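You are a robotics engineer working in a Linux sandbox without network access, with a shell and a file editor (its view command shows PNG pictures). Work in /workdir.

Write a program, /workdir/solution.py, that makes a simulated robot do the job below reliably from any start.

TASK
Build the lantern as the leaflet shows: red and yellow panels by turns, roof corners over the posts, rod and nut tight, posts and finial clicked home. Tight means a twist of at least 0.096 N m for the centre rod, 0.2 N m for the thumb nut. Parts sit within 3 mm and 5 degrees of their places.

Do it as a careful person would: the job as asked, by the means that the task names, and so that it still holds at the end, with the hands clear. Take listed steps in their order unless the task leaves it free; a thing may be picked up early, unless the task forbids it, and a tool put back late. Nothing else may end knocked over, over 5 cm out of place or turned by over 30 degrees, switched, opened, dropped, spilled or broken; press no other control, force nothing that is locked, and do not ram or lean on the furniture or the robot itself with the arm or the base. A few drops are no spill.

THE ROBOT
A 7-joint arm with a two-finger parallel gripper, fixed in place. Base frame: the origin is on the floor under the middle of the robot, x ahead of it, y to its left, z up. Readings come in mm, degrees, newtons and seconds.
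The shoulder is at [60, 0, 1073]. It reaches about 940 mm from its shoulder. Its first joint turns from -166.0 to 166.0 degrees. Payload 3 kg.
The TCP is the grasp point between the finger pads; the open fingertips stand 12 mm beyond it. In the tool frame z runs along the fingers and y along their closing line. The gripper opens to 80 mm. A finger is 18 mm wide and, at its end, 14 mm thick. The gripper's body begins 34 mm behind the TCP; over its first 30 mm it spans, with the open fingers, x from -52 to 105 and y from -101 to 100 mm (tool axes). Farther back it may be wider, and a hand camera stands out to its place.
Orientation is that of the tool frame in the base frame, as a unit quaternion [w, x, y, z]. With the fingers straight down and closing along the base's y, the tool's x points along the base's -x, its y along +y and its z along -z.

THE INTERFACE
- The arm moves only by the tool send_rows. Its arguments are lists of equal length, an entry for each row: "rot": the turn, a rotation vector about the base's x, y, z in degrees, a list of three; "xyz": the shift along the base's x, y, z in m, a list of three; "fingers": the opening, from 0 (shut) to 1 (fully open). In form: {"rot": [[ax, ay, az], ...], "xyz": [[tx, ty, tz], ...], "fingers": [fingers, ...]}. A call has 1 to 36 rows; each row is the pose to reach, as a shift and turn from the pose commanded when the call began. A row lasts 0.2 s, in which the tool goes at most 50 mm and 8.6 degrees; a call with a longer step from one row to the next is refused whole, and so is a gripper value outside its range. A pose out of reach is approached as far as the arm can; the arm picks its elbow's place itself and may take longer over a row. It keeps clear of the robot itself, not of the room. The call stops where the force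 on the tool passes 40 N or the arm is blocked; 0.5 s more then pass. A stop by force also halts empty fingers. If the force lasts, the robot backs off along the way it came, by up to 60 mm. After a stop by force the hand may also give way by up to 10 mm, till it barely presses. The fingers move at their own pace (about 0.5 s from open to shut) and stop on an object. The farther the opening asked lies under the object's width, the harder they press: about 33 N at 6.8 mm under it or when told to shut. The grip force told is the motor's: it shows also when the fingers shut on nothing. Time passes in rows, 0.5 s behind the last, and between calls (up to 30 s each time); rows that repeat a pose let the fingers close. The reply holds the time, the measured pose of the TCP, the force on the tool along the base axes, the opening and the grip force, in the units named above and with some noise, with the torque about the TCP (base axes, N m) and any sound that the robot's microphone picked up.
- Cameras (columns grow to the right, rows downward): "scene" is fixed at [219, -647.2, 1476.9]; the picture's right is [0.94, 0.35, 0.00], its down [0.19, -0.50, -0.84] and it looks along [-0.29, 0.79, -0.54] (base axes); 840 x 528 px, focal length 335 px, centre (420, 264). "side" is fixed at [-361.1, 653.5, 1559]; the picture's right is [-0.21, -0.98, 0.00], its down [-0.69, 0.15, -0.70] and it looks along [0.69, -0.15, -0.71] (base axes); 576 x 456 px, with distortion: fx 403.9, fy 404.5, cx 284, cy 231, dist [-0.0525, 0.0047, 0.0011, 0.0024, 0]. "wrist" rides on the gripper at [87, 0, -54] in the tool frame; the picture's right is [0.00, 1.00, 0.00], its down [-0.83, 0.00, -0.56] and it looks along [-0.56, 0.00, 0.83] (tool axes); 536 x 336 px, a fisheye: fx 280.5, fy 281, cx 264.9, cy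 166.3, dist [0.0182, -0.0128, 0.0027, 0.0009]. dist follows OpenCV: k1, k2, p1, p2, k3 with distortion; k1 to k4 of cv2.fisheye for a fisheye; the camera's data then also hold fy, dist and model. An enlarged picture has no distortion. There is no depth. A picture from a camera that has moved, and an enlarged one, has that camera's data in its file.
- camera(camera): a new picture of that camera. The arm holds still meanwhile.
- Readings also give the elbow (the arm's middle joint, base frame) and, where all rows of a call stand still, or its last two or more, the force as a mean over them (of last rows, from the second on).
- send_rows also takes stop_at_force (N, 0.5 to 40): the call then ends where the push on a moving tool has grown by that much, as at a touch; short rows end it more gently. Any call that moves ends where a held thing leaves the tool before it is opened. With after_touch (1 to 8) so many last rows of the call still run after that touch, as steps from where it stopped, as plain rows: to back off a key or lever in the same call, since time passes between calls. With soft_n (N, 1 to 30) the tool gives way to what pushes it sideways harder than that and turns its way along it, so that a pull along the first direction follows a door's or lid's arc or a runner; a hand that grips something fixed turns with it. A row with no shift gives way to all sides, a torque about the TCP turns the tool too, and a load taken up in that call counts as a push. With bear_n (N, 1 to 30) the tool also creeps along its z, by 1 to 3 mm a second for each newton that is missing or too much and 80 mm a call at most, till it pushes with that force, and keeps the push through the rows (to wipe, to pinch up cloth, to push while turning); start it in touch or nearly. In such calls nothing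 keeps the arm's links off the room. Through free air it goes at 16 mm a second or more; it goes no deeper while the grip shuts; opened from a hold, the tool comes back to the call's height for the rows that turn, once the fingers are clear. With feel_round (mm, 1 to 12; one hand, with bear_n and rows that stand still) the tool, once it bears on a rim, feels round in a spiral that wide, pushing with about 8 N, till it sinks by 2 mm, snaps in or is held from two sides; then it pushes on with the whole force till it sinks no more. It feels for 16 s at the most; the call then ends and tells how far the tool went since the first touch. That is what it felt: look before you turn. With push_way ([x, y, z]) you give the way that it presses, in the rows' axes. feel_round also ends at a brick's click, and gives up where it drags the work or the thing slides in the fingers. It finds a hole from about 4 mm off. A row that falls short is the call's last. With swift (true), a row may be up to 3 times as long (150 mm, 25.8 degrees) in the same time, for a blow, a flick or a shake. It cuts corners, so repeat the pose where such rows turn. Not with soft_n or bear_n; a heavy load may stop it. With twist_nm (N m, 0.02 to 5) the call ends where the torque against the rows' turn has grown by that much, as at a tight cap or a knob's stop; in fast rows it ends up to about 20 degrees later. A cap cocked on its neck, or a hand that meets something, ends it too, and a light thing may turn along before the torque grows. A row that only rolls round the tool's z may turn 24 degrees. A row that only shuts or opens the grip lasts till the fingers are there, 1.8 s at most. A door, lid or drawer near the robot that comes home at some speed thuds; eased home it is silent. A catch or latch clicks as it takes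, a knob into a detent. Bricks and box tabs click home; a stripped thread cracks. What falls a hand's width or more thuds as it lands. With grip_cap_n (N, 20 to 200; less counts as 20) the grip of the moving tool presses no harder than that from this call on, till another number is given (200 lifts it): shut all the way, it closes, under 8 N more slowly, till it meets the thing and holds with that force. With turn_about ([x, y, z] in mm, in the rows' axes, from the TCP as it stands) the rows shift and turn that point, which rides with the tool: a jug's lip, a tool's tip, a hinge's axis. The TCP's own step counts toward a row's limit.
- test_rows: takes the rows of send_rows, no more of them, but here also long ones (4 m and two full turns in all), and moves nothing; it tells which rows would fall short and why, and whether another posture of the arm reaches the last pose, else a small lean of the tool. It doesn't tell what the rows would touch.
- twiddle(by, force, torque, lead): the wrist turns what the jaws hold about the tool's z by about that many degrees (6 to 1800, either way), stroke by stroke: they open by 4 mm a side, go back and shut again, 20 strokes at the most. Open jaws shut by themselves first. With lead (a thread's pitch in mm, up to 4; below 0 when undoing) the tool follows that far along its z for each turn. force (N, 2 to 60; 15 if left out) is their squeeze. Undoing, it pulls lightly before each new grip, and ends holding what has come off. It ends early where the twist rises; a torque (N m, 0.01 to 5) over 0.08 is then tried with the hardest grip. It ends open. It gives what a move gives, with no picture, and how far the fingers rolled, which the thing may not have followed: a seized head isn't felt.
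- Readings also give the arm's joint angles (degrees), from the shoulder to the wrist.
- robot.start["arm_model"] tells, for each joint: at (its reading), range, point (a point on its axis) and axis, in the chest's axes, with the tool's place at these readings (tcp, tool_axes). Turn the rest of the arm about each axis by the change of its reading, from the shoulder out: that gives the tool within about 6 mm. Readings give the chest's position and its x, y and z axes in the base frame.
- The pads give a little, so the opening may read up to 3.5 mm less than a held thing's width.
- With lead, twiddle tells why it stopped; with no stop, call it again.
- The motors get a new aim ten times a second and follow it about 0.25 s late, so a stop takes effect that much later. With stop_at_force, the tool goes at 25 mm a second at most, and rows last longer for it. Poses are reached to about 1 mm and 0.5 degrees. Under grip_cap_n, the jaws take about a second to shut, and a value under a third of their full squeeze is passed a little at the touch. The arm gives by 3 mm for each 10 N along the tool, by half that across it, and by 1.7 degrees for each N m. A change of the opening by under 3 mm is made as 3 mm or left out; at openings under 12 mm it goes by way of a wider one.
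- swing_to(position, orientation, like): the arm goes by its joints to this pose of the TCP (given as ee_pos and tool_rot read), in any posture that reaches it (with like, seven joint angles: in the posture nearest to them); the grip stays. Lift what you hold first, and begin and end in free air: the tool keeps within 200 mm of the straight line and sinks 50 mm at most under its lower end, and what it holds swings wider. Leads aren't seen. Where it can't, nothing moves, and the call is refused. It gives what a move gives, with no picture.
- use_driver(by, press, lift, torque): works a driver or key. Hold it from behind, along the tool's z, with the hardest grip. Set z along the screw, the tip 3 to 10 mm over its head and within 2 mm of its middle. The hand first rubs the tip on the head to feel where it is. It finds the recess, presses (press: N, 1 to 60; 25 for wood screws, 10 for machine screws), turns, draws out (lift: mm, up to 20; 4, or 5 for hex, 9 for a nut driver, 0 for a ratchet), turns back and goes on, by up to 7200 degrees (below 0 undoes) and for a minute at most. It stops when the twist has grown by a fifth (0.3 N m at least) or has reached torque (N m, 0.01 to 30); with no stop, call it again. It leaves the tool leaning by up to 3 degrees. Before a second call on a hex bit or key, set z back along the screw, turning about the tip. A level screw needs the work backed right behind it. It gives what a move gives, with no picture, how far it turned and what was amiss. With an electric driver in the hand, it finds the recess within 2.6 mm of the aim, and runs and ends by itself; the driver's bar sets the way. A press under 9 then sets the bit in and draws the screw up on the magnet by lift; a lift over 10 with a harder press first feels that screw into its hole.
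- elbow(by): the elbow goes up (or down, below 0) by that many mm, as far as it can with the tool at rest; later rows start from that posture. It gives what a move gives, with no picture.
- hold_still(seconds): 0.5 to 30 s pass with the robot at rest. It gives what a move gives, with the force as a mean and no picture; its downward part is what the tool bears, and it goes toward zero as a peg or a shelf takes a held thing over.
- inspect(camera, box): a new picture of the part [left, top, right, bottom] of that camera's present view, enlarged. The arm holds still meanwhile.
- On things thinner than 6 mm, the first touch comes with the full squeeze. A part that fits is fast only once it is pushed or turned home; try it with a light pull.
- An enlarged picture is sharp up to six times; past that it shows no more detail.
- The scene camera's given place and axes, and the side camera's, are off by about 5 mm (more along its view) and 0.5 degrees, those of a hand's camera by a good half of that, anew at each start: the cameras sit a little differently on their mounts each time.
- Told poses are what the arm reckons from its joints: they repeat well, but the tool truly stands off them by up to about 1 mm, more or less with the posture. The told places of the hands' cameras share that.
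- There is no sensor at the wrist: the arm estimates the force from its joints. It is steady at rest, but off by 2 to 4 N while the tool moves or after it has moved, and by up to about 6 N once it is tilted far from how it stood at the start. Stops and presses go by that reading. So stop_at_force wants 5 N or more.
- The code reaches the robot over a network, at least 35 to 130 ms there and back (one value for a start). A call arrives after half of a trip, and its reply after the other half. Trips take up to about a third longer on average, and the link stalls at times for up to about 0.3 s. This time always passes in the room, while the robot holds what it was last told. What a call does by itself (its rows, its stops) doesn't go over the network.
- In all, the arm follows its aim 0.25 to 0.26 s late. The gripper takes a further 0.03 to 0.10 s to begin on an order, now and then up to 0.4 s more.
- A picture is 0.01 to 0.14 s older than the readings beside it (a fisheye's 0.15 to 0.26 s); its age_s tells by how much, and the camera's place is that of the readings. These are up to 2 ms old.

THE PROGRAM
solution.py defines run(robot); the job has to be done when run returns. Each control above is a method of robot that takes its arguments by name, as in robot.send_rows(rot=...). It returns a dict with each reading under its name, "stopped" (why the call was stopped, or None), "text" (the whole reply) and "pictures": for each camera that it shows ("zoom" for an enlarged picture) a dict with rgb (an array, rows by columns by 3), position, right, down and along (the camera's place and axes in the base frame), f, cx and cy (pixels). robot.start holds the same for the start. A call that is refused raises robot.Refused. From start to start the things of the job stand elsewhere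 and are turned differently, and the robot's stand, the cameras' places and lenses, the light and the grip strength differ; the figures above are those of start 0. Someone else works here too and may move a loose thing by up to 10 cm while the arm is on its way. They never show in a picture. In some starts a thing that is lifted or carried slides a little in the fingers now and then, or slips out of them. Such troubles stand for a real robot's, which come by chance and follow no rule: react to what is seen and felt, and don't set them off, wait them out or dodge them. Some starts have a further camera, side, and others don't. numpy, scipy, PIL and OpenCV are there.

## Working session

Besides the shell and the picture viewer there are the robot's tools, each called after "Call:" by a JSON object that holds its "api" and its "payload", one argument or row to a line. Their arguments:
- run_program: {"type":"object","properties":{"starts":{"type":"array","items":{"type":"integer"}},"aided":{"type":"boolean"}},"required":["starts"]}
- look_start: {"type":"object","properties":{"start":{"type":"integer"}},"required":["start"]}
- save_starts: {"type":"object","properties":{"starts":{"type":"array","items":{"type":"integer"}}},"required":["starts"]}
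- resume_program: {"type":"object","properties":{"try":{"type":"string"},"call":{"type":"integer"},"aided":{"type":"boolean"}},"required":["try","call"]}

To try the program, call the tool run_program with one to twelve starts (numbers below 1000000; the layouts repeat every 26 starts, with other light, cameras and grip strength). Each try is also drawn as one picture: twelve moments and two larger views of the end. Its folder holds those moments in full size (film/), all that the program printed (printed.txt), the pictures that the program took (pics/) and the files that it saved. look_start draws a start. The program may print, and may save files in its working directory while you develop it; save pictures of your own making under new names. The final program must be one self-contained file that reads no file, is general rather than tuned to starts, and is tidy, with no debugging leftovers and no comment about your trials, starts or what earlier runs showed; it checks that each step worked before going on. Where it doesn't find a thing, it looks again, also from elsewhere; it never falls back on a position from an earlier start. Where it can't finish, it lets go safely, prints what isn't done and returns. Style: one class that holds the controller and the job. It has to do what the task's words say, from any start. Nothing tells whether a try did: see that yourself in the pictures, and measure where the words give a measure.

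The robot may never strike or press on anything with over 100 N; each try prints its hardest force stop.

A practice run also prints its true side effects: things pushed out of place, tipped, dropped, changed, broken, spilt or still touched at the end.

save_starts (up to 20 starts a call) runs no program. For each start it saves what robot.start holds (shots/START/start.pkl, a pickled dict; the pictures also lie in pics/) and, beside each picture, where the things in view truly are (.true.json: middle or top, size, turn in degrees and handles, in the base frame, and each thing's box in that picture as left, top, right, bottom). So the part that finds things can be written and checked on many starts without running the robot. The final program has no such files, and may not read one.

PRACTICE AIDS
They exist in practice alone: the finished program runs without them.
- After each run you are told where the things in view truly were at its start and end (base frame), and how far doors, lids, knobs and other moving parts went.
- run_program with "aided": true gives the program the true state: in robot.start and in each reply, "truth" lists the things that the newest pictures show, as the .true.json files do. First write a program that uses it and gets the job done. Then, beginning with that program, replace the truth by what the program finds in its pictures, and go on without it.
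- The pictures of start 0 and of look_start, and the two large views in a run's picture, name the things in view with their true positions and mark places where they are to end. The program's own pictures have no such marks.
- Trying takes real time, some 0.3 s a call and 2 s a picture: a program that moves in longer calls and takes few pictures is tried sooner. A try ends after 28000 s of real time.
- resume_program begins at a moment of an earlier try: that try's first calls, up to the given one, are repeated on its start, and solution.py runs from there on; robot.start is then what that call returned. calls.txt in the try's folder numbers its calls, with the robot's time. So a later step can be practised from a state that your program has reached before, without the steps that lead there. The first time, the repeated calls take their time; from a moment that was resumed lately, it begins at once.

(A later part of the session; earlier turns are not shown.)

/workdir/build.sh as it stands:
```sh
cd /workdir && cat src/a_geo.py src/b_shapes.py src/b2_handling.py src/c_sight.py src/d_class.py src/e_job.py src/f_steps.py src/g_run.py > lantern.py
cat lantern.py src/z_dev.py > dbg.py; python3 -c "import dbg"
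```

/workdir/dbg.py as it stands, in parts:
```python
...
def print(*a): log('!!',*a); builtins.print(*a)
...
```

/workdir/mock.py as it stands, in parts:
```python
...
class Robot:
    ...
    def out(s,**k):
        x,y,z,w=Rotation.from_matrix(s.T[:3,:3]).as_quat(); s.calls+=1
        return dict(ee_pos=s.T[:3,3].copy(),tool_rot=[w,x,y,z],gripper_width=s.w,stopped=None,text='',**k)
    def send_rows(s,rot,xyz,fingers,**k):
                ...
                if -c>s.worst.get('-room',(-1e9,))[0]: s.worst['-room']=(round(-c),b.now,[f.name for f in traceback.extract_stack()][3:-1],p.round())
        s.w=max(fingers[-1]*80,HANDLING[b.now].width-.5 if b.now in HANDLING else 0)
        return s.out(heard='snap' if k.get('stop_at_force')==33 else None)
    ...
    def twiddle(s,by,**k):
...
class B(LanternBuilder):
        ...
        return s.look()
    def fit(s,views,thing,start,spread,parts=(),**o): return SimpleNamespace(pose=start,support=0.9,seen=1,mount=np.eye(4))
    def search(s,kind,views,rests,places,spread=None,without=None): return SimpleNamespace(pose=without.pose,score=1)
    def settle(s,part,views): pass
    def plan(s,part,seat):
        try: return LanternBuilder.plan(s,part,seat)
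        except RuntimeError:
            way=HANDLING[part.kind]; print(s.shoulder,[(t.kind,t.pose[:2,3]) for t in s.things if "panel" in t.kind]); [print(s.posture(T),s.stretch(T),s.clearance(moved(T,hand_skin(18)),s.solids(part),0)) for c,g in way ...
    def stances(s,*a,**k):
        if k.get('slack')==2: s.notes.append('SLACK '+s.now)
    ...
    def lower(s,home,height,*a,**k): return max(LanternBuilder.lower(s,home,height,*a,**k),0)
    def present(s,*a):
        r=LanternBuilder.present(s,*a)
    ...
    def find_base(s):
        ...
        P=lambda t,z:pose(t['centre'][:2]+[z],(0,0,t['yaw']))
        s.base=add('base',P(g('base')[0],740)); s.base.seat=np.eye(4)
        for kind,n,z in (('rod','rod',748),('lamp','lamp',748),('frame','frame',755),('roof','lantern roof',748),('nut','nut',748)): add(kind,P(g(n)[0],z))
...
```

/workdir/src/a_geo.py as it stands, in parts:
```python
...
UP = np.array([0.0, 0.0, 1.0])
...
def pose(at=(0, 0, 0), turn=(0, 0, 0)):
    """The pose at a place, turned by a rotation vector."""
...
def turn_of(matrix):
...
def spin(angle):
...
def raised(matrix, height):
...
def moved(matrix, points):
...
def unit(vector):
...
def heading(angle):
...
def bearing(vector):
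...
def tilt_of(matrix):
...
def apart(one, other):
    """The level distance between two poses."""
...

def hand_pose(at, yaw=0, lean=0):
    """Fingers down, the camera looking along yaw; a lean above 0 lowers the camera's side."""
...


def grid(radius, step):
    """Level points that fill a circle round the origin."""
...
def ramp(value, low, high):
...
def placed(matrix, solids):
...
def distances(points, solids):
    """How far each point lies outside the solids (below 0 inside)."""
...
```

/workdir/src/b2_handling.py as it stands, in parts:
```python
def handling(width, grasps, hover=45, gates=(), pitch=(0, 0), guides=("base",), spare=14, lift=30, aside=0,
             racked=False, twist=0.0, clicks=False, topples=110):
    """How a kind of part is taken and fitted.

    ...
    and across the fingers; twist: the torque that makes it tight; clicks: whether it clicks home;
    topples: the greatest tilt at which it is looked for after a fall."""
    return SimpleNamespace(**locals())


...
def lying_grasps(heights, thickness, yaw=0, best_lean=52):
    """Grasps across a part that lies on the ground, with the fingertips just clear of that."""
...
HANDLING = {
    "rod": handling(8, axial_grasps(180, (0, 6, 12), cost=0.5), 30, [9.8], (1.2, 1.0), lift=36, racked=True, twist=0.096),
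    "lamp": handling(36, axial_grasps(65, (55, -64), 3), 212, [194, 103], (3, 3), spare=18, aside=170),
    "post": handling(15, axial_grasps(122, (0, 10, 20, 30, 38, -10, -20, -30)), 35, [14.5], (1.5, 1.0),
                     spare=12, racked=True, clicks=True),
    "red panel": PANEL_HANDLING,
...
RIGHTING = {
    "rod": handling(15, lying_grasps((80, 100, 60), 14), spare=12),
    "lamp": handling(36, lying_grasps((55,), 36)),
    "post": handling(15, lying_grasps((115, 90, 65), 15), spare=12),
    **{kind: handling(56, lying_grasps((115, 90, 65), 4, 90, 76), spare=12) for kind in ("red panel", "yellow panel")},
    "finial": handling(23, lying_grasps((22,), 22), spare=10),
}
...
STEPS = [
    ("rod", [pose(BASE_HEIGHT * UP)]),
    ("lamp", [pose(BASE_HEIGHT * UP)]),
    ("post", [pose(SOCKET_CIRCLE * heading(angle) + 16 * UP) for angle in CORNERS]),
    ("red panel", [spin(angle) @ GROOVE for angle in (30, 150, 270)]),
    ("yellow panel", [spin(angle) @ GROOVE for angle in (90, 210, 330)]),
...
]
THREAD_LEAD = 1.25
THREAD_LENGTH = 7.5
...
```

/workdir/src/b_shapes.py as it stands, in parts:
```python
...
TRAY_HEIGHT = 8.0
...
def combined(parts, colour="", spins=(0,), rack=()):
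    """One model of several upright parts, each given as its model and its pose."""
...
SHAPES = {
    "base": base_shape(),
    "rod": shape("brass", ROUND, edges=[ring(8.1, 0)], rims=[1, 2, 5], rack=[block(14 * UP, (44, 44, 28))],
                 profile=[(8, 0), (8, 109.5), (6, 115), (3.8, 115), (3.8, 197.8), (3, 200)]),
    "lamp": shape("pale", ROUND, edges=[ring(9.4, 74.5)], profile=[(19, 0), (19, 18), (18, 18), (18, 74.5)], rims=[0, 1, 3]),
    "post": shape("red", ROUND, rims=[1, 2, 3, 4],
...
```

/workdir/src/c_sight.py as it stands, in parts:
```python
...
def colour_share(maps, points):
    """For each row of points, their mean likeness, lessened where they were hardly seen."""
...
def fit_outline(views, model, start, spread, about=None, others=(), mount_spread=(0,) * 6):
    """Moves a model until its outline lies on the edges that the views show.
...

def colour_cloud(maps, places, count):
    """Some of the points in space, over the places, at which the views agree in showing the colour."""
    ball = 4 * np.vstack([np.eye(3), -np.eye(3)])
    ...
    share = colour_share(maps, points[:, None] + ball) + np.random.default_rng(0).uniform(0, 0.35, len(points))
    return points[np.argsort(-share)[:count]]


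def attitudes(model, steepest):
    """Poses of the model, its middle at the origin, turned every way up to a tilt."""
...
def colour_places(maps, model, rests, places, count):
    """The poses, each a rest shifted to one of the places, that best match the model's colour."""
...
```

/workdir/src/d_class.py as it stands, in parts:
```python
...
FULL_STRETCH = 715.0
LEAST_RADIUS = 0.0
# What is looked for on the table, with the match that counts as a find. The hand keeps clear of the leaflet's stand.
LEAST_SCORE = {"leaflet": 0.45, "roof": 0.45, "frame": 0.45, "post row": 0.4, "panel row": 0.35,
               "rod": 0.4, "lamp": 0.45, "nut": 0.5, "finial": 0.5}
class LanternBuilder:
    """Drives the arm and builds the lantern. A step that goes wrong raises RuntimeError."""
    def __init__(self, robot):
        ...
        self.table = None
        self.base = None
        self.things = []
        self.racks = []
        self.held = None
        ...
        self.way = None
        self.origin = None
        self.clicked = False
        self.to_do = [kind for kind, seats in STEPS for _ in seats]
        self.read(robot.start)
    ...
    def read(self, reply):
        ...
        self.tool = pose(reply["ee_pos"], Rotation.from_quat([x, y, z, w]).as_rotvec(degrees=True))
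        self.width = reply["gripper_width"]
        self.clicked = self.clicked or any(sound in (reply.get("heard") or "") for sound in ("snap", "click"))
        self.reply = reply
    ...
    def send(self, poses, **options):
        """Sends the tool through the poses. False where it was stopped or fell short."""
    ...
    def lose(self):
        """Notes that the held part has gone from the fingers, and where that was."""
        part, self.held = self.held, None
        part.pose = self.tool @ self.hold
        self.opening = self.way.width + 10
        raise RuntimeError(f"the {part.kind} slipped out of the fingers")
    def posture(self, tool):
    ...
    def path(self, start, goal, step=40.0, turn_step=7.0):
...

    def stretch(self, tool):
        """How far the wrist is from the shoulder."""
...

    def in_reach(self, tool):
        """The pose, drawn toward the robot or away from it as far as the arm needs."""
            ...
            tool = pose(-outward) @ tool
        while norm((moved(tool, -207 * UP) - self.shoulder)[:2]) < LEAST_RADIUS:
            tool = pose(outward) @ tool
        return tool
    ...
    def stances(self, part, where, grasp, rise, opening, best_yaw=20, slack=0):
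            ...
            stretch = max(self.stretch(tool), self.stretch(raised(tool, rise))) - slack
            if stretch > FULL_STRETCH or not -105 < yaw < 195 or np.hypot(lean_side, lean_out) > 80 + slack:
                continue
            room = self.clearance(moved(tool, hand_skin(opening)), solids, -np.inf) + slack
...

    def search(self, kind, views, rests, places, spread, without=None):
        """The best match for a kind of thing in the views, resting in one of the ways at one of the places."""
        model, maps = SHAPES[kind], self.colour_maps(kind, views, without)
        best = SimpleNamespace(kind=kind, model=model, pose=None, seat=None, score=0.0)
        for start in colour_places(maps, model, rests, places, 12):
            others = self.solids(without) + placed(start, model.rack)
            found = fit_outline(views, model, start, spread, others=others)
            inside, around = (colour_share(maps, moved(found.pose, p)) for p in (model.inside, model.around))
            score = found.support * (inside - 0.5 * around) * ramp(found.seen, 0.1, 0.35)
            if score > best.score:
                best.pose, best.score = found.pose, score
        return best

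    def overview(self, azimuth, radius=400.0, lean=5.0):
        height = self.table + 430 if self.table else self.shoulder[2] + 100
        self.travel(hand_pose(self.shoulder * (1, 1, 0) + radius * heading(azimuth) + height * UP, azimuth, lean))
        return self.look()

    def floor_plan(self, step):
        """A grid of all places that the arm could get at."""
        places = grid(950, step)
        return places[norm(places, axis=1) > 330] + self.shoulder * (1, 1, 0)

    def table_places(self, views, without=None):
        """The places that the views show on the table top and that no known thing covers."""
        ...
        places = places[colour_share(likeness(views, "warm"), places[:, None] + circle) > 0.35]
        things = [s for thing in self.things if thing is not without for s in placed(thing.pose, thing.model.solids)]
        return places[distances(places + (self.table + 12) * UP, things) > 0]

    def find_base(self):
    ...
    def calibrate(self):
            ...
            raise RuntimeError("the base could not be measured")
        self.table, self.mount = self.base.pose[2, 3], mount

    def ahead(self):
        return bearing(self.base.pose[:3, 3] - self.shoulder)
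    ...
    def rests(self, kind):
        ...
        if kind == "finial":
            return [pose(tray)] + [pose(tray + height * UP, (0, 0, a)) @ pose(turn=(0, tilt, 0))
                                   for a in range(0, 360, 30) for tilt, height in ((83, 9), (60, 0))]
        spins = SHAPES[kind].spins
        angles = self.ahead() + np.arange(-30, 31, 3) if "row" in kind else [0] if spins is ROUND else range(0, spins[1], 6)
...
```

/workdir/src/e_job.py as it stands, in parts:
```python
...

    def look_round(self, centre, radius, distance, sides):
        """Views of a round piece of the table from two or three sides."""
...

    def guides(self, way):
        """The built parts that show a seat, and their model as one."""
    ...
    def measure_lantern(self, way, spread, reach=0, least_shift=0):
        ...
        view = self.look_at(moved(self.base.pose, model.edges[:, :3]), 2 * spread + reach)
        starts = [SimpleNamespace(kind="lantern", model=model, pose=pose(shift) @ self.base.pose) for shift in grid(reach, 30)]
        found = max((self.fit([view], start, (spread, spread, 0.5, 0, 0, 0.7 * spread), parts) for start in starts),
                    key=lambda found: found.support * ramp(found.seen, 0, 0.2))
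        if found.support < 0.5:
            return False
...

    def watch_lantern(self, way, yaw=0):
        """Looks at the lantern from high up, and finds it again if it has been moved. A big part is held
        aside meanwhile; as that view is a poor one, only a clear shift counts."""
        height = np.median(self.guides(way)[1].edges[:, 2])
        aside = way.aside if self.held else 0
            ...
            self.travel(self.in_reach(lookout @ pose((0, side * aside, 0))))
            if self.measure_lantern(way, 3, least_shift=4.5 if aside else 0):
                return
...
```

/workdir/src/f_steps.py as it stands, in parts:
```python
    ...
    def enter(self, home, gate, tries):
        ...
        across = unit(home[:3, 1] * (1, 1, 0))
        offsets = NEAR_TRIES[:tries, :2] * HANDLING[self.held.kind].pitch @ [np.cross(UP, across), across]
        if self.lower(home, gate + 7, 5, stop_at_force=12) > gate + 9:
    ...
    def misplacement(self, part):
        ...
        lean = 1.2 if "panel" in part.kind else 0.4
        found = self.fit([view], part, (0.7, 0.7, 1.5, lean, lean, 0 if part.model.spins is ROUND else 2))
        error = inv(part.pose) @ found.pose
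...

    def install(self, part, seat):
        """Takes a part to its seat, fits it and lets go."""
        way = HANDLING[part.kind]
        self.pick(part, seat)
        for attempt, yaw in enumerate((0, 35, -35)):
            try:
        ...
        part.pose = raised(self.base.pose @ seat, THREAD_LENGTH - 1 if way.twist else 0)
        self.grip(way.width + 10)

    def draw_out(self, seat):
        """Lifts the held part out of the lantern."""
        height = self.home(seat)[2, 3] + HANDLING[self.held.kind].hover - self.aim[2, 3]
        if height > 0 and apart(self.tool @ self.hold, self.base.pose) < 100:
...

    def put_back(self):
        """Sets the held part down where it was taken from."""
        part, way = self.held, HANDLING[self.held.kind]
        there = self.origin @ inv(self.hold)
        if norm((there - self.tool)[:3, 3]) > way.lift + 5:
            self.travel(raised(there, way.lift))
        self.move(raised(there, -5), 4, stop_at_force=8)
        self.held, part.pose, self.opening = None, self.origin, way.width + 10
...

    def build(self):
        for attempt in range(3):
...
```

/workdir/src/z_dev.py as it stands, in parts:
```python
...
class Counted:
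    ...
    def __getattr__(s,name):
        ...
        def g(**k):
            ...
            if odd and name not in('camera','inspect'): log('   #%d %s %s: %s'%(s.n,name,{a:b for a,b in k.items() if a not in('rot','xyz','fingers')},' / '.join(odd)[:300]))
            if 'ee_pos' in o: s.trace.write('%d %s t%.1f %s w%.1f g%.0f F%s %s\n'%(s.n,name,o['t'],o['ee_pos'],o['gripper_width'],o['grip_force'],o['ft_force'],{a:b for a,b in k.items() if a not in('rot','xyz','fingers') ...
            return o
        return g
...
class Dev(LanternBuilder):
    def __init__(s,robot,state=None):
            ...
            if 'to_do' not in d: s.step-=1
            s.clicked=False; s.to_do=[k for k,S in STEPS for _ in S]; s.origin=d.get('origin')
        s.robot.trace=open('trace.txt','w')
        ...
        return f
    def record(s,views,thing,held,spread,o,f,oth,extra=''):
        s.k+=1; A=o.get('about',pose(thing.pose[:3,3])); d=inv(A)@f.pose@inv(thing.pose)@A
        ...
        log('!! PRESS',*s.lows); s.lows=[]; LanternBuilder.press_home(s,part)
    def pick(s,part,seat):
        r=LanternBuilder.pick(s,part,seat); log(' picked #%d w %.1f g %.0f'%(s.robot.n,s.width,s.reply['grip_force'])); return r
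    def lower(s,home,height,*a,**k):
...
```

```bash
cd /workdir; cp -r src src_mid; python3 - <<'E'
import re
def sub(f,a,b,n=1):
    s=open(f).read(); assert s.count(a)>=1,(f,a); assert n==0 or s.count(a)==n,(f,a,s.count(a)); open(f,'w').write(s.replace(a,b))
def between(f,a,b,new):
    s=open(f).read(); i=s.index(a); j=s.index(b,i) if b else len(s); open(f,'w').write(s[:i]+new+s[j:])

# geometry
sub('src/a_geo.py','''def hand_pose(''','''def turned(matrix, point, turn):
    """The pose, turned about a point."""
    return pose(point, turn) @ pose(-point) @ matrix


def hand_pose(''')

# handling
H='src/b2_handling.py'
sub(H,'racked=False, twist=0.0, clicks=False, topples=110):','racked=False, twist=0.0, clicks=False, topples=110, dip=0):')
sub(H,'''    topples: the greatest tilt at which it is looked for after a fall."""''','''    topples: the greatest tilt at which it is looked for after a fall; dip: how far the fingertips
    feel for the ground under it."""''')
sub(H,'''    **{kind: handling(56, lying_grasps((115, 90, 65), 4, 90, 76), spare=12) for kind in ("red panel", "yellow panel")},
''','''    **dict.fromkeys(("red panel", "yellow panel"), handling(56, lying_grasps((115, 90, 65), 4, 90, 76), spare=12, dip=5)),
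''')

# class
D='src/d_class.py'
sub(D,'''        self.base = None
''','''        self.base = None
        self.spots = []
''')
sub(D,'''        self.origin = None
''','''        self.origin = None
        self.roof_grip = None
''')
sub(D,'''        self.width = reply["gripper_width"]
''','''        self.width, self.joints = reply["gripper_width"], reply["joint angles"]
''')
sub(D,'''        """Notes that the held part has gone from the fingers, and where that was."""
        part, self.held = self.held, None
        part.pose = self.tool @ self.hold
''','''        """Notes that the held part has gone from the fingers; it is taken to be right below them."""
        part, self.held, where = self.held, None, self.tool @ self.hold
        part.pose = raised(where, self.table + TRAY_HEIGHT - moved(where, part.model.skin)[:, 2].min())
''')
sub(D,'''    def stretch(self, tool):''','''    def unwind(self):
        """Over many moves the shoulder's joints wind up against each other; this swings them back, high up."""
        if abs(self.joints[2]) > 70:
            azimuth = bearing(self.tool[:3, 3] - self.shoulder)
            self.travel(self.high_pose(azimuth))
            x, y, z, w = Rotation.from_matrix(self.aim[:3, :3]).as_quat()
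            self.read(self.robot.swing_to(position=self.aim[:3, 3].tolist(), orientation=[w, x, y, z],
                                          like=[azimuth, -15, 0, 120, 0, 75, 0]))
            self.aim = self.tool

    def stretch(self, tool):''')
sub(D,'''        while norm((moved(tool, -207 * UP) - self.shoulder)[:2]) < LEAST_RADIUS:
''','''        while self.cramped(tool):
''')
sub(D,'''    def in_reach(self, tool):''','''    def cramped(self, tool):
        """Whether the wrist is too near the robot's own column."""
        return norm((moved(tool, -207 * UP) - self.shoulder)[:2]) < LEAST_RADIUS

    def in_reach(self, tool):''')
sub(D,'''            if stretch > FULL_STRETCH or not -105 < yaw < 195 or np.hypot(lean_side, lean_out) > 80 + slack:
''','''            if stretch > FULL_STRETCH or not -105 < yaw < 195 or np.hypot(lean_side, lean_out) > 80 + slack:
''')
between(D,'''    def search(self''','''    def floor_plan''','''    def search(self, kind, views, rests, places, spread, without=None):
        """The best match for a kind of thing in the views, resting in one of the ways at one of the places."""
        model, maps = SHAPES[kind], self.colour_maps(kind, views, without)
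        best = SimpleNamespace(kind=kind, model=model, pose=None, seat=None, score=0.0)
        for start in colour_places(maps, model, rests, places, 12):
            others = self.solids(without) + (placed(start, model.rack) if without is None else [])
            found = fit_outline(views, model, start, spread, pose(moved(start, model.middle)), others)
            inside, around = (colour_share(maps, moved(found.pose, p)) for p in (model.inside, model.around))
            score = found.support * (inside - 0.5 * around) * ramp(found.seen, 0.1, 0.35)
            if score > best.score:
                best.pose, best.score = found.pose, score
        return best

    def high_pose(self, azimuth, radius=400.0, lean=5.0):
        height = self.table + 430 if self.table else self.shoulder[2] + 100
        return hand_pose(self.shoulder * (1, 1, 0) + radius * heading(azimuth) + height * UP, azimuth, lean)

    def overview(self, *where):
        self.travel(self.high_pose(*where))
        return self.look()

''')
sub(D,'''    def table_places(self, views, without=None):''','''    def table_places(self, views):''')
sub(D,'''        things = [s for thing in self.things if thing is not without for s in placed(thing.pose, thing.model.solids)]
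        return places[distances(places + (self.table + 12) * UP, things) > 0]
''','''        return self.uncovered(places)

    def uncovered(self, places, without=None):
        things = [s for thing in self.things if thing is not without for s in placed(thing.pose, thing.model.solids)]
        return places[distances(places + (self.table + 12) * UP, things) > 0]
''')
sub(D,'''        self.table, self.mount = self.base.pose[2, 3], mount
''','''        self.table, self.mount = self.base.pose[2, 3], mount
        self.spots = [pose(self.base.pose[:3, 3], (0, 0, self.ahead())) @ pose((-150, y, 0)) for y in (0, -45, 45, -90, 90)]
''')
sub(D,'''            return [pose(tray)] + [pose(tray + height * UP, (0, 0, a)) @ pose(turn=(0, tilt, 0))
                                   for a in range(0, 360, 30) for tilt, height in ((83, 9), (60, 0))]
''','''            lying = [pose(height * UP, (0, tilt, 0)) @ pose(-SHAPES[kind].middle) for tilt, height in ((83, 11), (60, 8.3))]
            return [pose(tray)] + [pose(tray, (0, 0, angle)) @ rest for angle in range(0, 360, 30) for rest in lying]
''')

# job
J='src/e_job.py'
between(J,'''    def look_round''','''    def guides''','''    def look_round(self, centre, radius, distance, sides=3):
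        """Views of a round piece of the table from two or three sides."""
        views = []
        for yaw, lean in ((-30, -8), (50, -8), (10, 25))[:sides]:
            self.travel(self.above_things(self.viewpoint(centre, yaw, lean, distance)))
            views.append(self.look_at(centre + radius * np.vstack([np.eye(3), -np.eye(3)])))
        return views

    def best_match(self, part, views, centre, reach):
        """The best match for a loose part within reach of a point: as it is laid out, or however it may have fallen."""
        way, places = HANDLING[part.kind], grid(reach, min(3 + reach // 130, 5)) + centre * (1, 1, 0)
        spread = (3, 3, 1, 1.5 * way.racked, 1.5 * way.racked, 6)
        found = self.search(part.kind, views, self.rests(part.kind), self.uncovered(places, part), spread, part)
        if found.score > 0.55:
            return found
        leaflet = [s for thing in self.things if thing.kind == "leaflet" for s in placed(thing.pose, thing.model.solids)]
        cloud = colour_cloud(self.colour_maps(part.kind, views, part), places + self.table * UP)
        cloud = cloud[(distances(cloud, self.solids(part)) > 0) & (distances(cloud, leaflet) > 20)][:2500]
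        fallen = self.search(part.kind, views, attitudes(part.model, way.topples), cloud, (3, 3, 3, 4, 4, 4), part)
        return fallen if fallen.score > found.score + 0.04 else found

    def measure_loose(self, part, where, sides):
        """Looks closely for a loose part at about this pose and measures it. False where it isn't there."""
        centre = moved(where, part.model.middle)
        views = self.look_round(centre, part.model.radius + 12, 250, sides)
        found = self.best_match(part, views, centre, 12)
        if found.score > 0.4:
            part.pose = self.settle(part, views, found.pose)
        return found.score > 0.4

    def settle(self, part, views, start):
        """The exact pose of a part. Most likely it stands or lies level, but it may also be tilted
        otherwise than it seemed, lie lower or lie the other way round."""
        middle, axes = moved(start, part.model.middle), np.vstack([start[:3, :3].T, -start[:3, :3].T])
        upmost = axes[axes[:, 2].argmax()]
        level = turned(start, middle, np.degrees(np.cross(upmost, UP)) * (upmost[2] > 0.996))
        fits = [(0.06, self.fit(views, part, level, (1.5, 1.5, 1, 0.3, 0.3, 2), about=pose(middle)))]
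        for angle in (0, -24, -12, 12, 24, 180) if tilt_of(start) > 10 else (0,):
            other = turned(start, middle, angle * unit(np.cross(UP, start[:3, 2])))
            fits.append((0, self.fit(views, part, other, (2, 2, 3, 3, 3, 3), about=pose(middle))))
        return max(fits, key=lambda entry: entry[0] + entry[1].support)[1].pose

    def locate(self, part):
        """Finds a loose part anew: where it was, or else ever farther round."""
        if self.measure_loose(part, part.pose, 2):
            return
        centre = moved(part.pose, part.model.middle)
        for reach, distance in ((130, 330), (330, 430), (800, None)):
            if distance:
                views = self.look_round(centre, reach + part.model.radius, distance)
            else:
                views = [self.table_view(side, -5) for side in (42, 21, 0, -19, -38)]
            found = self.best_match(part, views, centre, reach)
            if found.score > 0.2 and self.measure_loose(part, found.pose, 3):
                return
        raise RuntimeError(f"the {part.kind} was not found")

    def seatings(self, part, way, where, grasp, slack):
        """The ways to turn the part, where it is to go, that leave the hand room, as (cost, spin)."""
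        return self.stances(part, where, grasp, way.hover, way.width + 8, 140 if way.twist else 20, slack)

    def plan(self, part, way, goals):
        """A spin and a grasp of the part that suit both where it is and one of the goals, and that goal."""
        for slack in (0, 2):
            options = []
            for cost, grasp in way.grasps:
                picks = self.stances(part, part.pose, grasp, way.lift, way.width + way.spare, slack=slack)[:4]
                for goal in goals if picks else []:
                    options += [(cost + a + b, grasp, pick, goal @ spin(put))
                                for b, put in self.seatings(part, way, goal, grasp, slack)[:8] for a, pick in picks]
            for _, grasp, pick, goal in sorted(options, key=lambda option: option[0])[:50]:
                there, home = part.pose @ spin(pick) @ grasp, goal @ grasp
                if self.can_pass([raised(there, way.lift), there, raised(there, way.lift), raised(home, way.hover), home]):
                    return spin(pick), grasp, goal
        return None

    def pick(self, part, way, turn, grasp):
        """Takes the part and lifts it."""
        self.way, self.opening = way, way.width + way.spare
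        self.travel(self.in_reach(raised(part.pose @ turn @ grasp, 50)))
        view = self.look_at(moved(part.pose, part.model.skin))
        lean = 0.6 if way.racked else 0.1
        found = self.fit([view], part, part.pose, (2, 2, 0.3, lean, lean, 1.5))
        if found.support < 0.45:
            raise RuntimeError(f"the {part.kind} is not where it was")
        part.pose = self.origin = found.pose @ turn
        there = part.pose @ grasp
        self.move(raised(there, 30))
        if self.move(there, stop_at_force=12) and way.dip:
            self.move(raised(there, -way.dip), 0.7, stop_at_force=7)
        if self.tool[2, 3] > there[2, 3] + 3:
            raise RuntimeError(f"the fingers met something at the {part.kind}")
        self.grip(0)
        self.held, self.hold, self.clicked = part, inv(self.tool) @ part.pose, False
        self.hold[1, 3] -= moved(self.hold, grasp[:3, 3])[1]
        self.check_grip()
        if not self.move(raised(there, way.lift), 15, stop_at_force=20):
            raise RuntimeError(f"the {part.kind} is stuck")
        self.check_grip()

    def check_grip(self):
        width = self.way.width
        if self.width < 1.5:
            self.lose()
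        if not max(width - 4, width / 2) < self.width < width + 2.5:
            raise RuntimeError(f"the {self.held.kind} is badly held")

    def measure_hold(self):
        """Measures how the held part sits in the fingers, where it may have slid or turned."""
        self.check_grip()
        part, held, tall = self.held, self.tool @ self.hold, self.held.model.middle[2] > 60
        views = [self.look_at(moved(held, part.model.skin), 12)]
        if tall:
            views.append(self.look_at(held[None, :3, 3]))
        turns = [(0, angle, 0) for angle in (0, -5, 5, -10, 10, -16, 16, -23, 23)]
        turns += [(0, 0, angle) for angle in (-9, 9, -18, 18) if part.kind == "roof"]
        spread = (1.5, 0.4, 3, 0.3, 2, 4 if part.kind == "roof" else 0.3)

        def merit(found):
            change = inv(self.tool) @ found.pose @ inv(self.hold)
            return found.support - 0.006 * norm(turn_of(change)) - 0.005 * norm(change[:3, 3])

        fits = []
        for slide in (0, 7, 14, 21) if tall else (0, 4, 8):
            starts = [raised(self.tool @ pose(turn=turn) @ self.hold, -slide) for turn in turns]
            fits += [self.fit(views, part, start, spread, about=self.tool) for start in starts]
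            best = max(fits, key=merit)
            if best.support > 0.88:
                break
        if best.support < 0.5:
            raise RuntimeError(f"the {part.kind} has shifted in the fingers")
        part.pose, self.hold = best.pose, inv(self.tool) @ best.pose

    def free_spots(self):
        """The spots on the table before the base where a part could stand."""
        return [spot for spot in self.spots if distances(moved(spot, [20 * UP]), self.solids(self.held)) > 45]

    def put_down(self, where):
        """Lowers the held part by feel till it stands at about this pose, lets go and draws back."""
        there = where @ inv(self.hold)
        if apart(there, self.tool) > 5:
            self.travel(raised(there, 45))
        self.move(raised(there, -8), 2, stop_at_force=8)
        self.check_grip()
        self.held.pose, self.held = where, None
        self.grip(self.way.width + 12)
        self.move(self.aim @ pose(-45 * UP), 15)

    def stand_up(self, part):
        """Stands a part that has fallen over upright on the table."""
        way = RIGHTING.get(part.kind)
        choice = way and self.plan(part, way, self.free_spots()[:3])
        if not choice:
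            raise RuntimeError(f"the arm finds no way to take the {part.kind}")
        turn, grasp, goal = choice
        self.pick(part, way, turn, grasp)
        self.put_down(goal)

''')
sub(J,'''        starts = [SimpleNamespace(kind="lantern", model=model, pose=pose(shift) @ self.base.pose) for shift in grid(reach, 30)]
        found = max((self.fit([view], start, (spread, spread, 0.5, 0, 0, 0.7 * spread), parts) for start in starts),
                    key=lambda found: found.support * ramp(found.seen, 0, 0.2))
''','''        whole = SimpleNamespace(kind="lantern", model=model)
        found = max((self.fit([view], whole, pose(shift) @ self.base.pose, (spread, spread, 0.5, 0, 0, 0.7 * spread), parts)
                     for shift in grid(reach, 30)), key=lambda found: found.support * ramp(found.seen, 0, 0.2))
''')
sub(J,'''        part, way = self.held, HANDLING[self.held.kind]
        self.watch_lantern(way, yaw)
        self.measure_hold()
        seats = (seat @ spin(angle) for _, angle in self.seatings(part, seat, inv(self.hold), slack=3))
''','''        part, way = self.held, self.way
        self.watch_lantern(way, yaw)
        self.measure_hold()
        seats = (seat @ spin(angle) for _, angle in self.seatings(part, way, self.base.pose @ seat, inv(self.hold), 3))
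''')
sub('src/c_sight.py','''def colour_cloud(maps, places, count):
    """Some of the points in space, over the places, at which the views agree in showing the colour."""''','''def colour_cloud(maps, places):
    """The points in space, over the places, at which the views agree in showing the colour; the surest mostly first."""''')
sub('src/c_sight.py','''np.argsort(-share)[:count]]


def attitudes''','''np.argsort(-share)]


def attitudes''')

# steps
F='src/f_steps.py'
sub(F,'HANDLING[self.held.kind].pitch','self.way.pitch')
sub(F,'HANDLING[self.held.kind].hover','self.way.hover')
sub(F,'found = self.fit([view], part, (0.7','found = self.fit([view], part, part.pose, (0.7')
sub(F,'''    def install(self, part, seat):
        """Takes a part to its seat, fits it and lets go."""
        way = HANDLING[part.kind]
        self.pick(part, seat)
''','''    def roof_turn(self, roof):
        """Measures how far the roof's corners are turned from the posts."""
        errors = []
        for yaw in (-20, 60):
            self.travel(self.above_things(self.viewpoint(roof.pose[:3, 3], yaw, 12, 330)))
            self.measure_lantern(HANDLING["post"], 1)
            view = self.look_at(moved(roof.pose, roof.model.skin), 12)
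            found = max((self.fit([view], roof, roof.pose @ spin(angle), (0.7, 0.7, 1, 0.3, 0.3, 2)) for angle in range(-15, 16, 5)),
                        key=lambda found: found.support)
            if found.support > 0.6:
                return turn_of(inv(roof.pose) @ found.pose)[2]
        raise RuntimeError("the roof does not sit in its place")

    def square_roof(self):
        """Turns the loose roof by its boss till its corners are over the posts."""
        roof = next(thing for thing in self.things if thing.kind == "roof")
        for _ in range(5):
            error = self.roof_turn(roof) - ROOF_ALLOWANCE
            if abs(error) < 1.5:
                return
            grip, self.opening = self.base.pose @ self.roof_grip, HANDLING["roof"].width + 14
            self.travel(raised(grip, 50))
            if not self.move(grip, stop_at_force=12):
                raise RuntimeError("the fingers met something at the roof")
            self.grip(0)
            self.move(turned(grip, roof.pose[:3, 3], -error * UP))
            self.roof_grip = inv(self.base.pose) @ self.aim
            self.grip(HANDLING["roof"].width + 14)
            self.rise(50)
        raise RuntimeError("the roof does not stay square")

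    def install(self, seat):
        """Takes the held part to its seat, fits it and lets go."""
        part, way = self.held, self.way
''')
sub(F,'''        self.grip(way.width + 10)

    def draw_out''','''        if part.kind == "roof":
            self.roof_grip = inv(self.base.pose) @ self.tool
        self.grip(way.width + 10)

    def draw_out''')
between(F,'''    def put_back''','''    def build''','''    def back_off(self, seat):
        """Puts down what is still held, opens the fingers and rises. A part that has left its rack goes on the table."""
        try:
            if self.held:
                self.draw_out(seat)
                out_of_rack = self.way.racked and (self.tool @ self.hold)[2, 3] > self.origin[2, 3] + 12
                self.put_down(self.table_seat() if out_of_rack else self.origin)
        except RuntimeError as trouble:
            print(f"Letting go here, as {trouble}.")
            if self.held:
                self.lower(pose(self.table * UP), 15, 3, stop_at_force=8)
                self.held.pose, self.held, self.opening = self.tool @ self.hold, None, self.way.width + 20
        self.grip(self.opening)
        self.rise(50)

    def table_seat(self):
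        """A pose on the table at which the arm can stand the held part."""
        for spot in self.free_spots():
            for _, angle in self.seatings(self.held, self.way, spot, inv(self.hold), 3)[:5]:
                there = spot @ spin(angle) @ inv(self.hold)
                if self.can_pass([raised(there, 45), there]):
                    return spot @ spin(angle)
        raise RuntimeError(f"there is no room to put the {self.held.kind} down")

    def fetch(self, part, seat, anew):
        """Takes a part for its seat. It is looked for anew unless it still stands in its rack."""
        way = HANDLING[part.kind]
        if way.aside:
            self.watch_lantern(way)
        for _ in range(3):
            if anew or not way.racked:
                self.locate(part)
            choice = self.plan(part, way, [self.base.pose @ seat])
            if choice:
                return self.pick(part, way, *choice[:2])
            if anew:
                self.stand_up(part)
            anew = True
        raise RuntimeError(f"the {part.kind} does not stay upright")

    def fasten(self, part):
        """Makes a part that sits on its seat fast, and checks it."""
        way = HANDLING[part.kind]
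        if part.kind in ("roof", "nut"):
            self.rise(50)
            self.square_roof()
        if way.twist:
            self.tighten(part)
        if way.clicks and not self.clicked:
            self.confirm(part, 6)
            self.press_home(part)
        self.confirm(part)

    def fill(self, kind, seat):
        """Gets a part of this kind into the seat."""
        if not self.loose(kind):
            self.survey([name for name in LEAST_SCORE if name.split()[0] in kind])
        part = min(self.loose(kind), key=lambda thing: apart(thing.pose, pose(self.shoulder)), default=None)
        if part is None:
            raise RuntimeError(f"no {kind} was found")
        for attempt in range(6):
            try:
                self.unwind()
                if part.seat is None:
                    self.fetch(part, seat, attempt > 0)
                    self.install(seat)
                return self.fasten(part)
            except (RuntimeError, self.robot.Refused) as trouble:
                print(f"Trying again, as {trouble}.")
                self.back_off(seat)
                if part.seat is not None and not self.misplacement(part):
                    part.seat = None
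        raise RuntimeError(f"the {kind} could not be fitted")

''')
sub(H,'THREAD_LEAD = 1.25','ROOF_ALLOWANCE = 0.5  # The nut drags the roof round a little as it comes tight.\nTHREAD_LEAD = 1.25')
E
grep -n "errors = \[\]" src/f_steps.py; sed -i '/        errors = \[\]/d' src/f_steps.py; grep -n "def twiddle" -A 14 src/f_steps.py | head -5
```

```text
133:        errors = []
84:    def twiddle(self, part, by, torque):
85-        """Takes the part on its thread anew and turns it. Gives the turn, and whether the twist stopped it."""
86-        way = HANDLING[part.kind]
87-        top = moved(part.pose, way.grasps[0][1][:3, 3])
88-        self.opening = way.width + 10
```

```bash
cd /workdir; python3 - <<'E'
def sub(f,a,b,n=1):
    s=open(f).read(); assert s.count(a)>=1,(f,a); assert n==0 or s.count(a)==n,(f,a,s.count(a)); open(f,'w').write(s.replace(a,b))
def between(f,a,b,new):
    s=open(f).read(); i=s.index(a); j=s.index(b,i) if b else len(s); open(f,'w').write(s[:i]+new+s[j:])
J='src/e_job.py'; F='src/f_steps.py'
between(J,'    def guides(self','    def watch_lantern','''    def built(self, kinds):
        """The fitted parts of these kinds, and their model as one."""
        parts = [thing for thing in self.things if thing.kind in kinds and thing.seat is not None]
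        return parts, combined([(part.model, part.seat) for part in parts])

    def measure_lantern(self, guides, spread, reach=0, least_shift=0):
        """Follows the base, and what is built on it, where it has slid. False where the guides don't show."""
        parts, model = self.built(guides)
        view = self.look_at(moved(self.base.pose, model.edges[:, :3]), 2 * spread + reach)
        whole = SimpleNamespace(kind="lantern", model=model)
        found = max((self.fit([view], whole, pose(shift) @ self.base.pose, (spread, spread, 0.5, 0, 0, 0.7 * spread), parts)
                     for shift in grid(reach, 30)), key=lambda found: found.support * ramp(found.seen, 0, 0.2))
        if found.support < 0.5:
            return False
        if norm(moved(found.pose - self.base.pose, 50 * np.eye(3)), axis=1).max() >= least_shift:
            change = found.pose @ inv(self.base.pose)
            for thing in self.things:
                if thing.seat is not None:
                    thing.pose = change @ thing.pose
        return True

''')
sub(J,'self.guides(way)[1]','self.built(way.guides)[1]')
sub(J,'self.measure_lantern(way, ','self.measure_lantern(way.guides, ',0)
between(F,'    def roof_turn','    def install','''    def roof_turn(self):
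        """Measures how far the roof's corners are turned from the posts."""
        (roof,), _ = self.built(["roof"])
        for yaw in (-20, 60, 20):
            self.travel(self.above_things(self.viewpoint(roof.pose[:3, 3] - 50 * UP, yaw, 12, 360)))
            if self.measure_lantern(("base", "post"), 3):
                view = self.look_at(moved(roof.pose, roof.model.skin), 12)
                found = max((self.fit([view], roof, roof.pose @ spin(angle), (1, 1, 1, 0.3, 0.3, 2))
                             for angle in range(-25, 26, 5)), key=lambda found: found.support)
                if found.support > 0.6:
                    return turn_of(inv(roof.pose) @ found.pose)[2]
        raise RuntimeError("the roof does not sit in its place")

    def square_roof(self):
        """Turns the loose roof by its boss till its corners are over the posts."""
        for _ in range(5):
            self.rise(50)
            error = self.roof_turn() - ROOF_ALLOWANCE
            if abs(error) < 1.5:
                return
            grip, self.opening = self.base.pose @ self.roof_grip, HANDLING["roof"].width + 14
            self.travel(raised(grip, 50))
            if not self.move(grip, stop_at_force=12):
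                raise RuntimeError("the fingers met something at the roof")
            self.grip(0)
            self.move(turned(grip, self.base.pose[:3, 3], -error * UP))
            self.roof_grip = inv(self.base.pose) @ self.aim
            self.grip(HANDLING["roof"].width + 14)
        raise RuntimeError("the roof does not stay square")

''')
sub(F,'''        top = moved(part.pose, way.grasps[0][1][:3, 3])
        self.opening = way.width + 10
        self.move(hand_pose(top, bearing(top - self.shoulder) + 100), 10)
''','''        top = moved(part.pose, way.grasps[0][1][:3, 3])
        grip, self.opening = hand_pose(top, bearing(top - self.shoulder) + 100), way.width + 10
        if norm(top - self.tool[:3, 3]) > 30:
            self.travel(raised(grip, 45))
        self.move(grip, 10)
''')
sub(F,'''            self.rise(50)
            self.square_roof()
        if way.twist:
            self.tighten(part)
''','''            self.square_roof()
        if way.twist:
            self.tighten(part)
''')
sub(F,'''            self.press_home(part)
        self.confirm(part)
''','''            self.press_home(part)
        self.confirm(part)
        if part.kind == "nut" and abs(self.roof_turn()) > 4:
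            self.twiddle(part, -150, 0.6)
            raise RuntimeError("the roof has turned with the nut")
''')
Z='src/z_dev.py'
sub(Z,"""s.trace.write('%d %s t%.1f %s w%.1f g%.0f F%s %s\\n'%(s.n,name,o['t'],o['ee_pos'],o['gripper_width'],o['grip_force'],o['ft_force'],""","""s.trace.write('%d %s t%.1f %s w%.1f g%.0f F%s J%s %s\\n'%(s.n,name,o['t'],o['ee_pos'],o['gripper_width'],o['grip_force'],o['ft_force'],[round(a) for a in o['joint angles']],""")
sub(Z,"s.origin=d.get('origin')","s.origin=d.get('origin'); s.joints=robot.start['joint angles']; s.way=d.get('way'); s.roof_grip=d.get('roof_grip')\n            if 'spots' not in d: s.spots=[pose(s.base.pose[:3,3],(0,0,s.ahead()))@pose((-150,y,0)) for y in (0,-45,45,-90,90)]")
between(Z,"    def fit(s,","    def record","""    def fit(s,views,thing,start,spread,parts=(),**o):
        f=LanternBuilder.fit(s,views,thing,start,spread,parts,**o); rec=(views,SimpleNamespace(**{**vars(thing),'pose':start}),thing is s.held,spread,o,f,s.solids(thing,*parts)+(placed(s.tool@s.hold,s.held.model.solids) if s.held and s.held is not thing else []))
        if s.batch is None: s.record(*rec)
        else: s.batch.append(rec)
        return f
""")
between(Z,"    def settle(s","    def search","""    def settle(s,part,views,start):
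        s.batch=[]; r=LanternBuilder.settle(s,part,views,start); B,s.batch=s.batch,None
        k=next((i for i,b in enumerate(B) if b[5].pose is r),0); s.record(*B[k],'settle %d of %s'%(k,' '.join('%.2f'%b[5].support for b in B))); return r
    def measure_lantern(s,way,spread,reach=0,**k):
        old,s.batch=s.batch,[]
        try: return LanternBuilder.measure_lantern(s,way,spread,reach,**k)
        finally:
            B,s.batch=s.batch,old
            if B: s.record(*max(B,key=lambda b:b[5].support*ramp(b[5].seen,0,0.2)),'WIDE' if reach else '')
    def roof_turn(s):
        s.batch=[]; r=None
        try: r=LanternBuilder.roof_turn(s); return r
        finally:
            B,s.batch=s.batch,None; y={t['name']:t['yaw'] for t in s.robot.truth or []}
            if B: s.record(*max(B,key=lambda b:b[5].support))
            log(' ROOF TURN',r and round(r,1),'true',(y['lantern roof']-y['lantern base']+30)%60-30 if 'lantern roof' in y and 'lantern base' in y else None)
    def unwind(s):
        j=s.joints; LanternBuilder.unwind(s); log(' joints',[round(a) for a in j],*(['UNWOUND',[round(a) for a in s.joints]] if s.joints is not j else []))
    def put_down(s,where):
        LanternBuilder.put_down(s,where); log(' put down #%d'%s.robot.n,p6(where),s.posture(s.aim).round())
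""")
between(Z,"    def plan(s","    def present","""    def plan(s,part,way,goals):
        t=time.process_time(); n=s.robot.n; r=LanternBuilder.plan(s,part,way,goals); P=r and part.pose@r[0]@r[1]
        log(' plan',part.kind,*(['pick',s.posture(P).round(),'%.0f'%s.stretch(P)] if r else ['NONE']),'tests',s.robot.n-n,'%.1fs'%(time.process_time()-t)); return r
""")
sub(Z,"def pick(s,part,seat):\n        r=LanternBuilder.pick(s,part,seat)","def pick(s,*a):\n        r=LanternBuilder.pick(s,*a)")
M='mock.py'
sub(M,"return dict(ee_pos=","return dict(**{'joint angles':[0]*7},ee_pos=")
between(M,"    def search(s","    def stances","""    def best_match(s,part,*a): return SimpleNamespace(pose=part.pose,score=1)
    def settle(s,part,views,start): return start
    def roof_turn(s):
        LanternBuilder.roof_turn(s); s.n=getattr(s,'n',0)+1; return 4 if s.n in(1,3) else 0
""")
sub(M,"HANDLING[b.now].width-.5 if b.now in HANDLING else 0","b.way.width-.5 if b.way else 0")
sub(M,"s.base.seat=np.eye(4)","s.base.seat=np.eye(4); s.spots=[pose(s.base.pose[:3,3],(0,0,s.ahead()))@pose((-150,y,0)) for y in (0,-45,45,-90,90)]")
E
bash build.sh; export OMP_NUM_THREADS=1; (python3 mock.py 0 1 2 3 4 5 6 7 8 9 10 11 12 > m1.txt 2>&1 &  python3 mock.py 13 14 15 16 17 18 19 20 21 22 23 24 25 > m2.txt 2>&1; wait); cat m1.txt m2.txt | sed "s/, \[.*\]))/)/; s/'//g" | cut -c1-230
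```

```text
0 {stretch: (715, post), -rad: (-365, rod), yaw: (138, rod), -yaw: (100, rod), -room: (0, post)} {post: 0.5} 16s
1 {stretch: (713, roof), -rad: (-466, rod), yaw: (158, finial), -yaw: (100, rod), -room: (0, post)} {} 16s
2 {stretch: (715, red panel), -rad: (-401, roof), yaw: (138, nut), -yaw: (100, nut), -room: (0, post)} {} 16s
3 {stretch: (714, yellow panel), -rad: (-379, lamp), yaw: (136, rod), -yaw: (100, rod), -room: (-1, post)} {} 17s
4 {stretch: (715, red panel), -rad: (-400, nut), yaw: (147, rod), -yaw: (100, nut), -room: (0, post)} {} 17s
5 {stretch: (713, post), -rad: (-440, nut), yaw: (138, nut), -yaw: (100, rod), -room: (-1, post)} {} 17s
6 {stretch: (716, red panel), -rad: (-448, post), yaw: (184, finial), -yaw: (100, nut), -room: (-1, post)} {} 15s
7 {stretch: (714, red panel), -rad: (-389, roof), yaw: (145, nut), -yaw: (100, rod), -room: (-1, post)} {} 18s
8 {stretch: (714, post), -rad: (-437, roof), yaw: (146, nut), -yaw: (100, rod), -room: (-1, post)} {} 17s
9 {stretch: (714, roof), -rad: (-511, nut), yaw: (140, rod), -yaw: (100, nut), -room: (0, post)} {} 17s
10 {stretch: (715, yellow panel), -rad: (-382, nut), yaw: (142, nut), -yaw: (100, rod), -room: (0, post)} {} 18s
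11 {stretch: (713, post), -rad: (-384, rod), yaw: (137, nut), -yaw: (100, nut), -room: (0, post)} {} 17s
12 {stretch: (714, post), -rad: (-422, post), yaw: (133, rod), -yaw: (100, nut), -room: (-1, post)} {} 17s
13 {stretch: (715, post), -rad: (-417, nut), yaw: (134, nut), -yaw: (100, rod), -room: (0, post)} {} 16s
14 {stretch: (714, yellow panel), -rad: (-336, rod), yaw: (134, rod), -yaw: (100, rod), -room: (0, post)} {} 17s
15 {stretch: (714, red panel), -rad: (-451, nut), yaw: (142, rod), -yaw: (100, nut), -room: (0, post)} {} 17s
16 {stretch: (715, post), -rad: (-451, nut), yaw: (143, nut), -yaw: (100, nut), -room: (-1, post)} {} 17s
17 {stretch: (715, rod), -rad: (-424, nut), yaw: (140, rod), -yaw: (100, rod), -room: (-1, post)} {} 16s
18 {stretch: (714, yellow panel), -rad: (-416, rod), yaw: (146, nut), -yaw: (100, rod), -room: (0, post)} {} 18s
19 {stretch: (715, post), -rad: (-415, finial), yaw: (181, finial), -yaw: (100, nut), -room: (-1, post)} {} 17s
20 {stretch: (714, post), -rad: (-340, rod), yaw: (135, nut), -yaw: (100, nut), -room: (-1, post)} {} 16s
21 {stretch: (714, red panel), -rad: (-319, rod), yaw: (140, nut), -yaw: (100, rod), -room: (0, post)} {} 17s
22 {stretch: (715, red panel), -rad: (-386, nut), yaw: (138, nut), -yaw: (100, nut), -room: (0, post)} {} 17s
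23 {stretch: (714, red panel), -rad: (-420, nut), yaw: (145, finial), -yaw: (100, rod), -room: (-1, post)} {} 17s
24 {stretch: (715, yellow panel), -rad: (-358, nut), yaw: (136, nut), -yaw: (100, rod), -room: (-1, post)} {} 17s
25 {stretch: (715, red panel), -rad: (-328, rod), yaw: (142, rod), -yaw: (100, nut), -room: (-1, post)} {} 17s
```

```bash
cd /workdir; grep -h "short" runs/039_start43/log.txt | grep -v test_rows | cut -c1-250 | head -5; grep -h "test_rows" runs/03[789]*/log.txt | grep -o "row [0-9]*: [^;]*;" | sed 's/row [0-9]*: //' | sort | uniq -c | sort -rn | head; n=$(grep "short" runs/039_start43/log.txt | grep -v test_rows | head -1 | awk '{print substr($1,2)}'); awk -v n=$n '$1>=n-2 && $1<=n+8' runs/039_start43/trace.txt | cut -c1-120
```

```text
   #72 send_rows {}: out of reach, approached as far as the arm can: row 6 (row 6: the arm would meet the robot's body; short by 3.0 mm and 1.0 degrees)
   #83 send_rows {}: out of reach, approached as far as the arm can: row 7 (row 7: joint 4 at its end (1 is at the shoulder); short by 21.0 mm and 7.0 degrees)
   #94 send_rows {}: out of reach, approached as far as the arm can: row 6 (row 6: the arm would meet the robot's body; short by 4.0 mm and 1.0 degrees)
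     21 joint 7 at its end (1 is at the shoulder);
      6 joint 2, 7 at its end (1 is at the shoulder);
      1 the arm would meet the robot's body;
70 send_rows t212.6 [388.4, 263.3, 995.8] w17.9 g0 F[-0.4, 0.1, -1.7] 
72 send_rows t214.5 [312.9, 197.0, 949.3] w17.9 g0 F[-1.0, 0.6, -0.7] 
73 send_rows t215.8 [313.1, 197.3, 949.6] w17.9 g0 F[-0.7, 0.1, -1.1] 
74 send_rows t217.4 [312.9, 197.3, 999.2] w17.9 g0 F[-0.4, 0.5, -2.8] 
75 send_rows t220.9 [369.6, 306.8, 921.7] w17.9 g0 F[-0.1, -1.9, -1.6] 
77 send_rows t224.5 [385.9, 294.2, 921.6] w17.9 g0 F[0.2, -0.7, -1.3] 
79 send_rows t228.5 [340.4, 299.4, 995.5] w17.9 g0 F[0.8, -1.5, -1.6] 
```

```bash
cd /workdir; python3 - <<'E'
def sub(f,a,b,n=1):
    s=open(f).read(); assert s.count(a)>=1,(f,a); assert n==0 or s.count(a)==n,(f,a,s.count(a)); open(f,'w').write(s.replace(a,b))
D='src/d_class.py'
sub(D,'LEAST_RADIUS = 0.0','LEAST_RADIUS = 300.0')
sub(D,'''            if stretch > FULL_STRETCH or not -105 < yaw < 195 or np.hypot(lean_side, lean_out) > 80 + slack:
''','''            lean = np.hypot(lean_side, lean_out) - slack
            if stretch > FULL_STRETCH or lean > 80 or not -105 < yaw < 195 or (self.cramped(tool) and not slack):
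''')
Z='src/z_dev.py'
sub(Z,"    def unwind(s):","""    drop=0
    def pass_through(s,waypoints):
        if s.drop and s.held:
            s.drop-=1; P=[step for a,b in zip([s.aim,*waypoints],waypoints) for step in s.path(a,b)]
            n=1+int(np.random.default_rng(s.robot.n).uniform(0,0.8)*len(P)); s.send(P[:n]); s.opening=s.way.width+14; s.send(P[n-1:n+2]+[P[min(n+1,len(P)-1)]]*6)
            log('!! DEV DROP',s.held.kind,'from',p6(s.tool@s.hold)); s.lose()
        LanternBuilder.pass_through(s,waypoints)
    def unwind(s):""")
open(Z,'a').write('''
def drops(b):
    b.find_base(); b.survey(LEAST_SCORE); S=dict(STEPS)
    far=lambda k:sorted(S[k],key=lambda seat:-apart(b.base.pose@seat,pose(b.shoulder)))
    for kind,i in (('rod',0),('lamp',0),('post',0),('red panel',0),('post',1),('yellow panel',0)):
        b.drop=1
        try: b.fill(kind,far(kind)[i])
        except RuntimeError as e:
            print('GAVE UP',e); t=min(b.loose(kind),key=lambda t:apart(t.pose,pose(b.shoulder)),default=None)
    for kind in ('finial','nut','frame','roof'):
        part=b.loose(kind)[0]; b.step+=1; log('--- step',b.step,kind)
        try:
            b.drop=1; b.fetch(part,S[kind][0],False); b.watch_lantern(b.way)
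        except RuntimeError as e: log(e); b.back_off(S[kind][0])
        try: b.fetch(part,S[kind][0],True); b.measure_hold(); b.put_down(b.origin); print('REGAINED',kind)
        except RuntimeError as e: print('GAVE UP',e); b.back_off(S[kind][0])
''')
E
bash build.sh; cat > t13.py <<'E'
from t11 import *
# in-hand refit with slides
run='runs/039_start42'; b=state(run,'step14')
for k in (92,94,96):
    d=ld(run+'/fit%03d.pkl'%k); V=d['views']; part=SimpleNamespace(kind=d['kind'],model=d['model'],pose=d['pose'],seat=None)
    b.things=[t for t in b.things if t.seat is not None]; b.held=part; b.tool=V[0].tool; b.way=HANDLING[part.kind]; b.width=4
    if k==92: H=inv(b.tool)@d['pose']
    b.hold=H.copy(); it=iter(V); b.look_at=lambda *a:next(it); t=time.time()
    F=[]; b.fit=lambda *a,**o:(F.append(LanternBuilder.fit(b,*a,**o)),F[-1])[1]
    b.measure_hold(); print(k,len(F),'%.2f'%max(f.support for f in F),p6(b.hold@inv(H)),'%.0fs'%(time.time()-t))
d=ld('runs/039_start43/fit002.pkl'); print(d['kind'],len(d['views']),p6(d['pose']))
for h in (0,-7,7,-14,14):
    f=fit_outline(d['views'],d['model'],raised(d['pose'],h),d['spread'],**d['o']); print(h,'%.2f'%f.support,p6(f.pose),p6(f.mount))
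E
python3 t13.py
```

```text
92 27 0.92 [-4.9 -0.2 16.0 | -0.2 7.4 -0.4] 3s
94 36 0.91 [-0.7 0.1 21.5 | -0.4 4.5 -0.3] 4s
96 18 0.92 [-0.7 -0.3 11.3 | -0.6 3.1 -0.1] 2s
base 6 [405.5 480.9 750.2 | 0.0 0.0 28.1]
0 0.74 [412.3 490.3 749.2 | 0.0 0.0 28.3] [3.0 5.6 1.2 | -0.2 -0.2 -0.2]
-7 0.99 [412.2 490.2 738.9 | 0.0 0.0 28.6] [2.3 -1.4 9.7 | -0.5 0.0 -0.4]
7 0.41 [409.7 483.0 745.8 | 0.0 0.0 28.3] [0.9 -2.3 -0.4 | -0.3 -0.2 -0.2]
-14 0.99 [412.2 490.2 738.8 | 0.0 0.0 28.6] [2.3 -1.4 9.7 | -0.5 0.0 -0.4]
14 0.34 [410.1 484.0 748.1 | 0.0 0.0 28.2] [0.1 -2.2 -0.3 | 0.3 0.0 -0.0]
```

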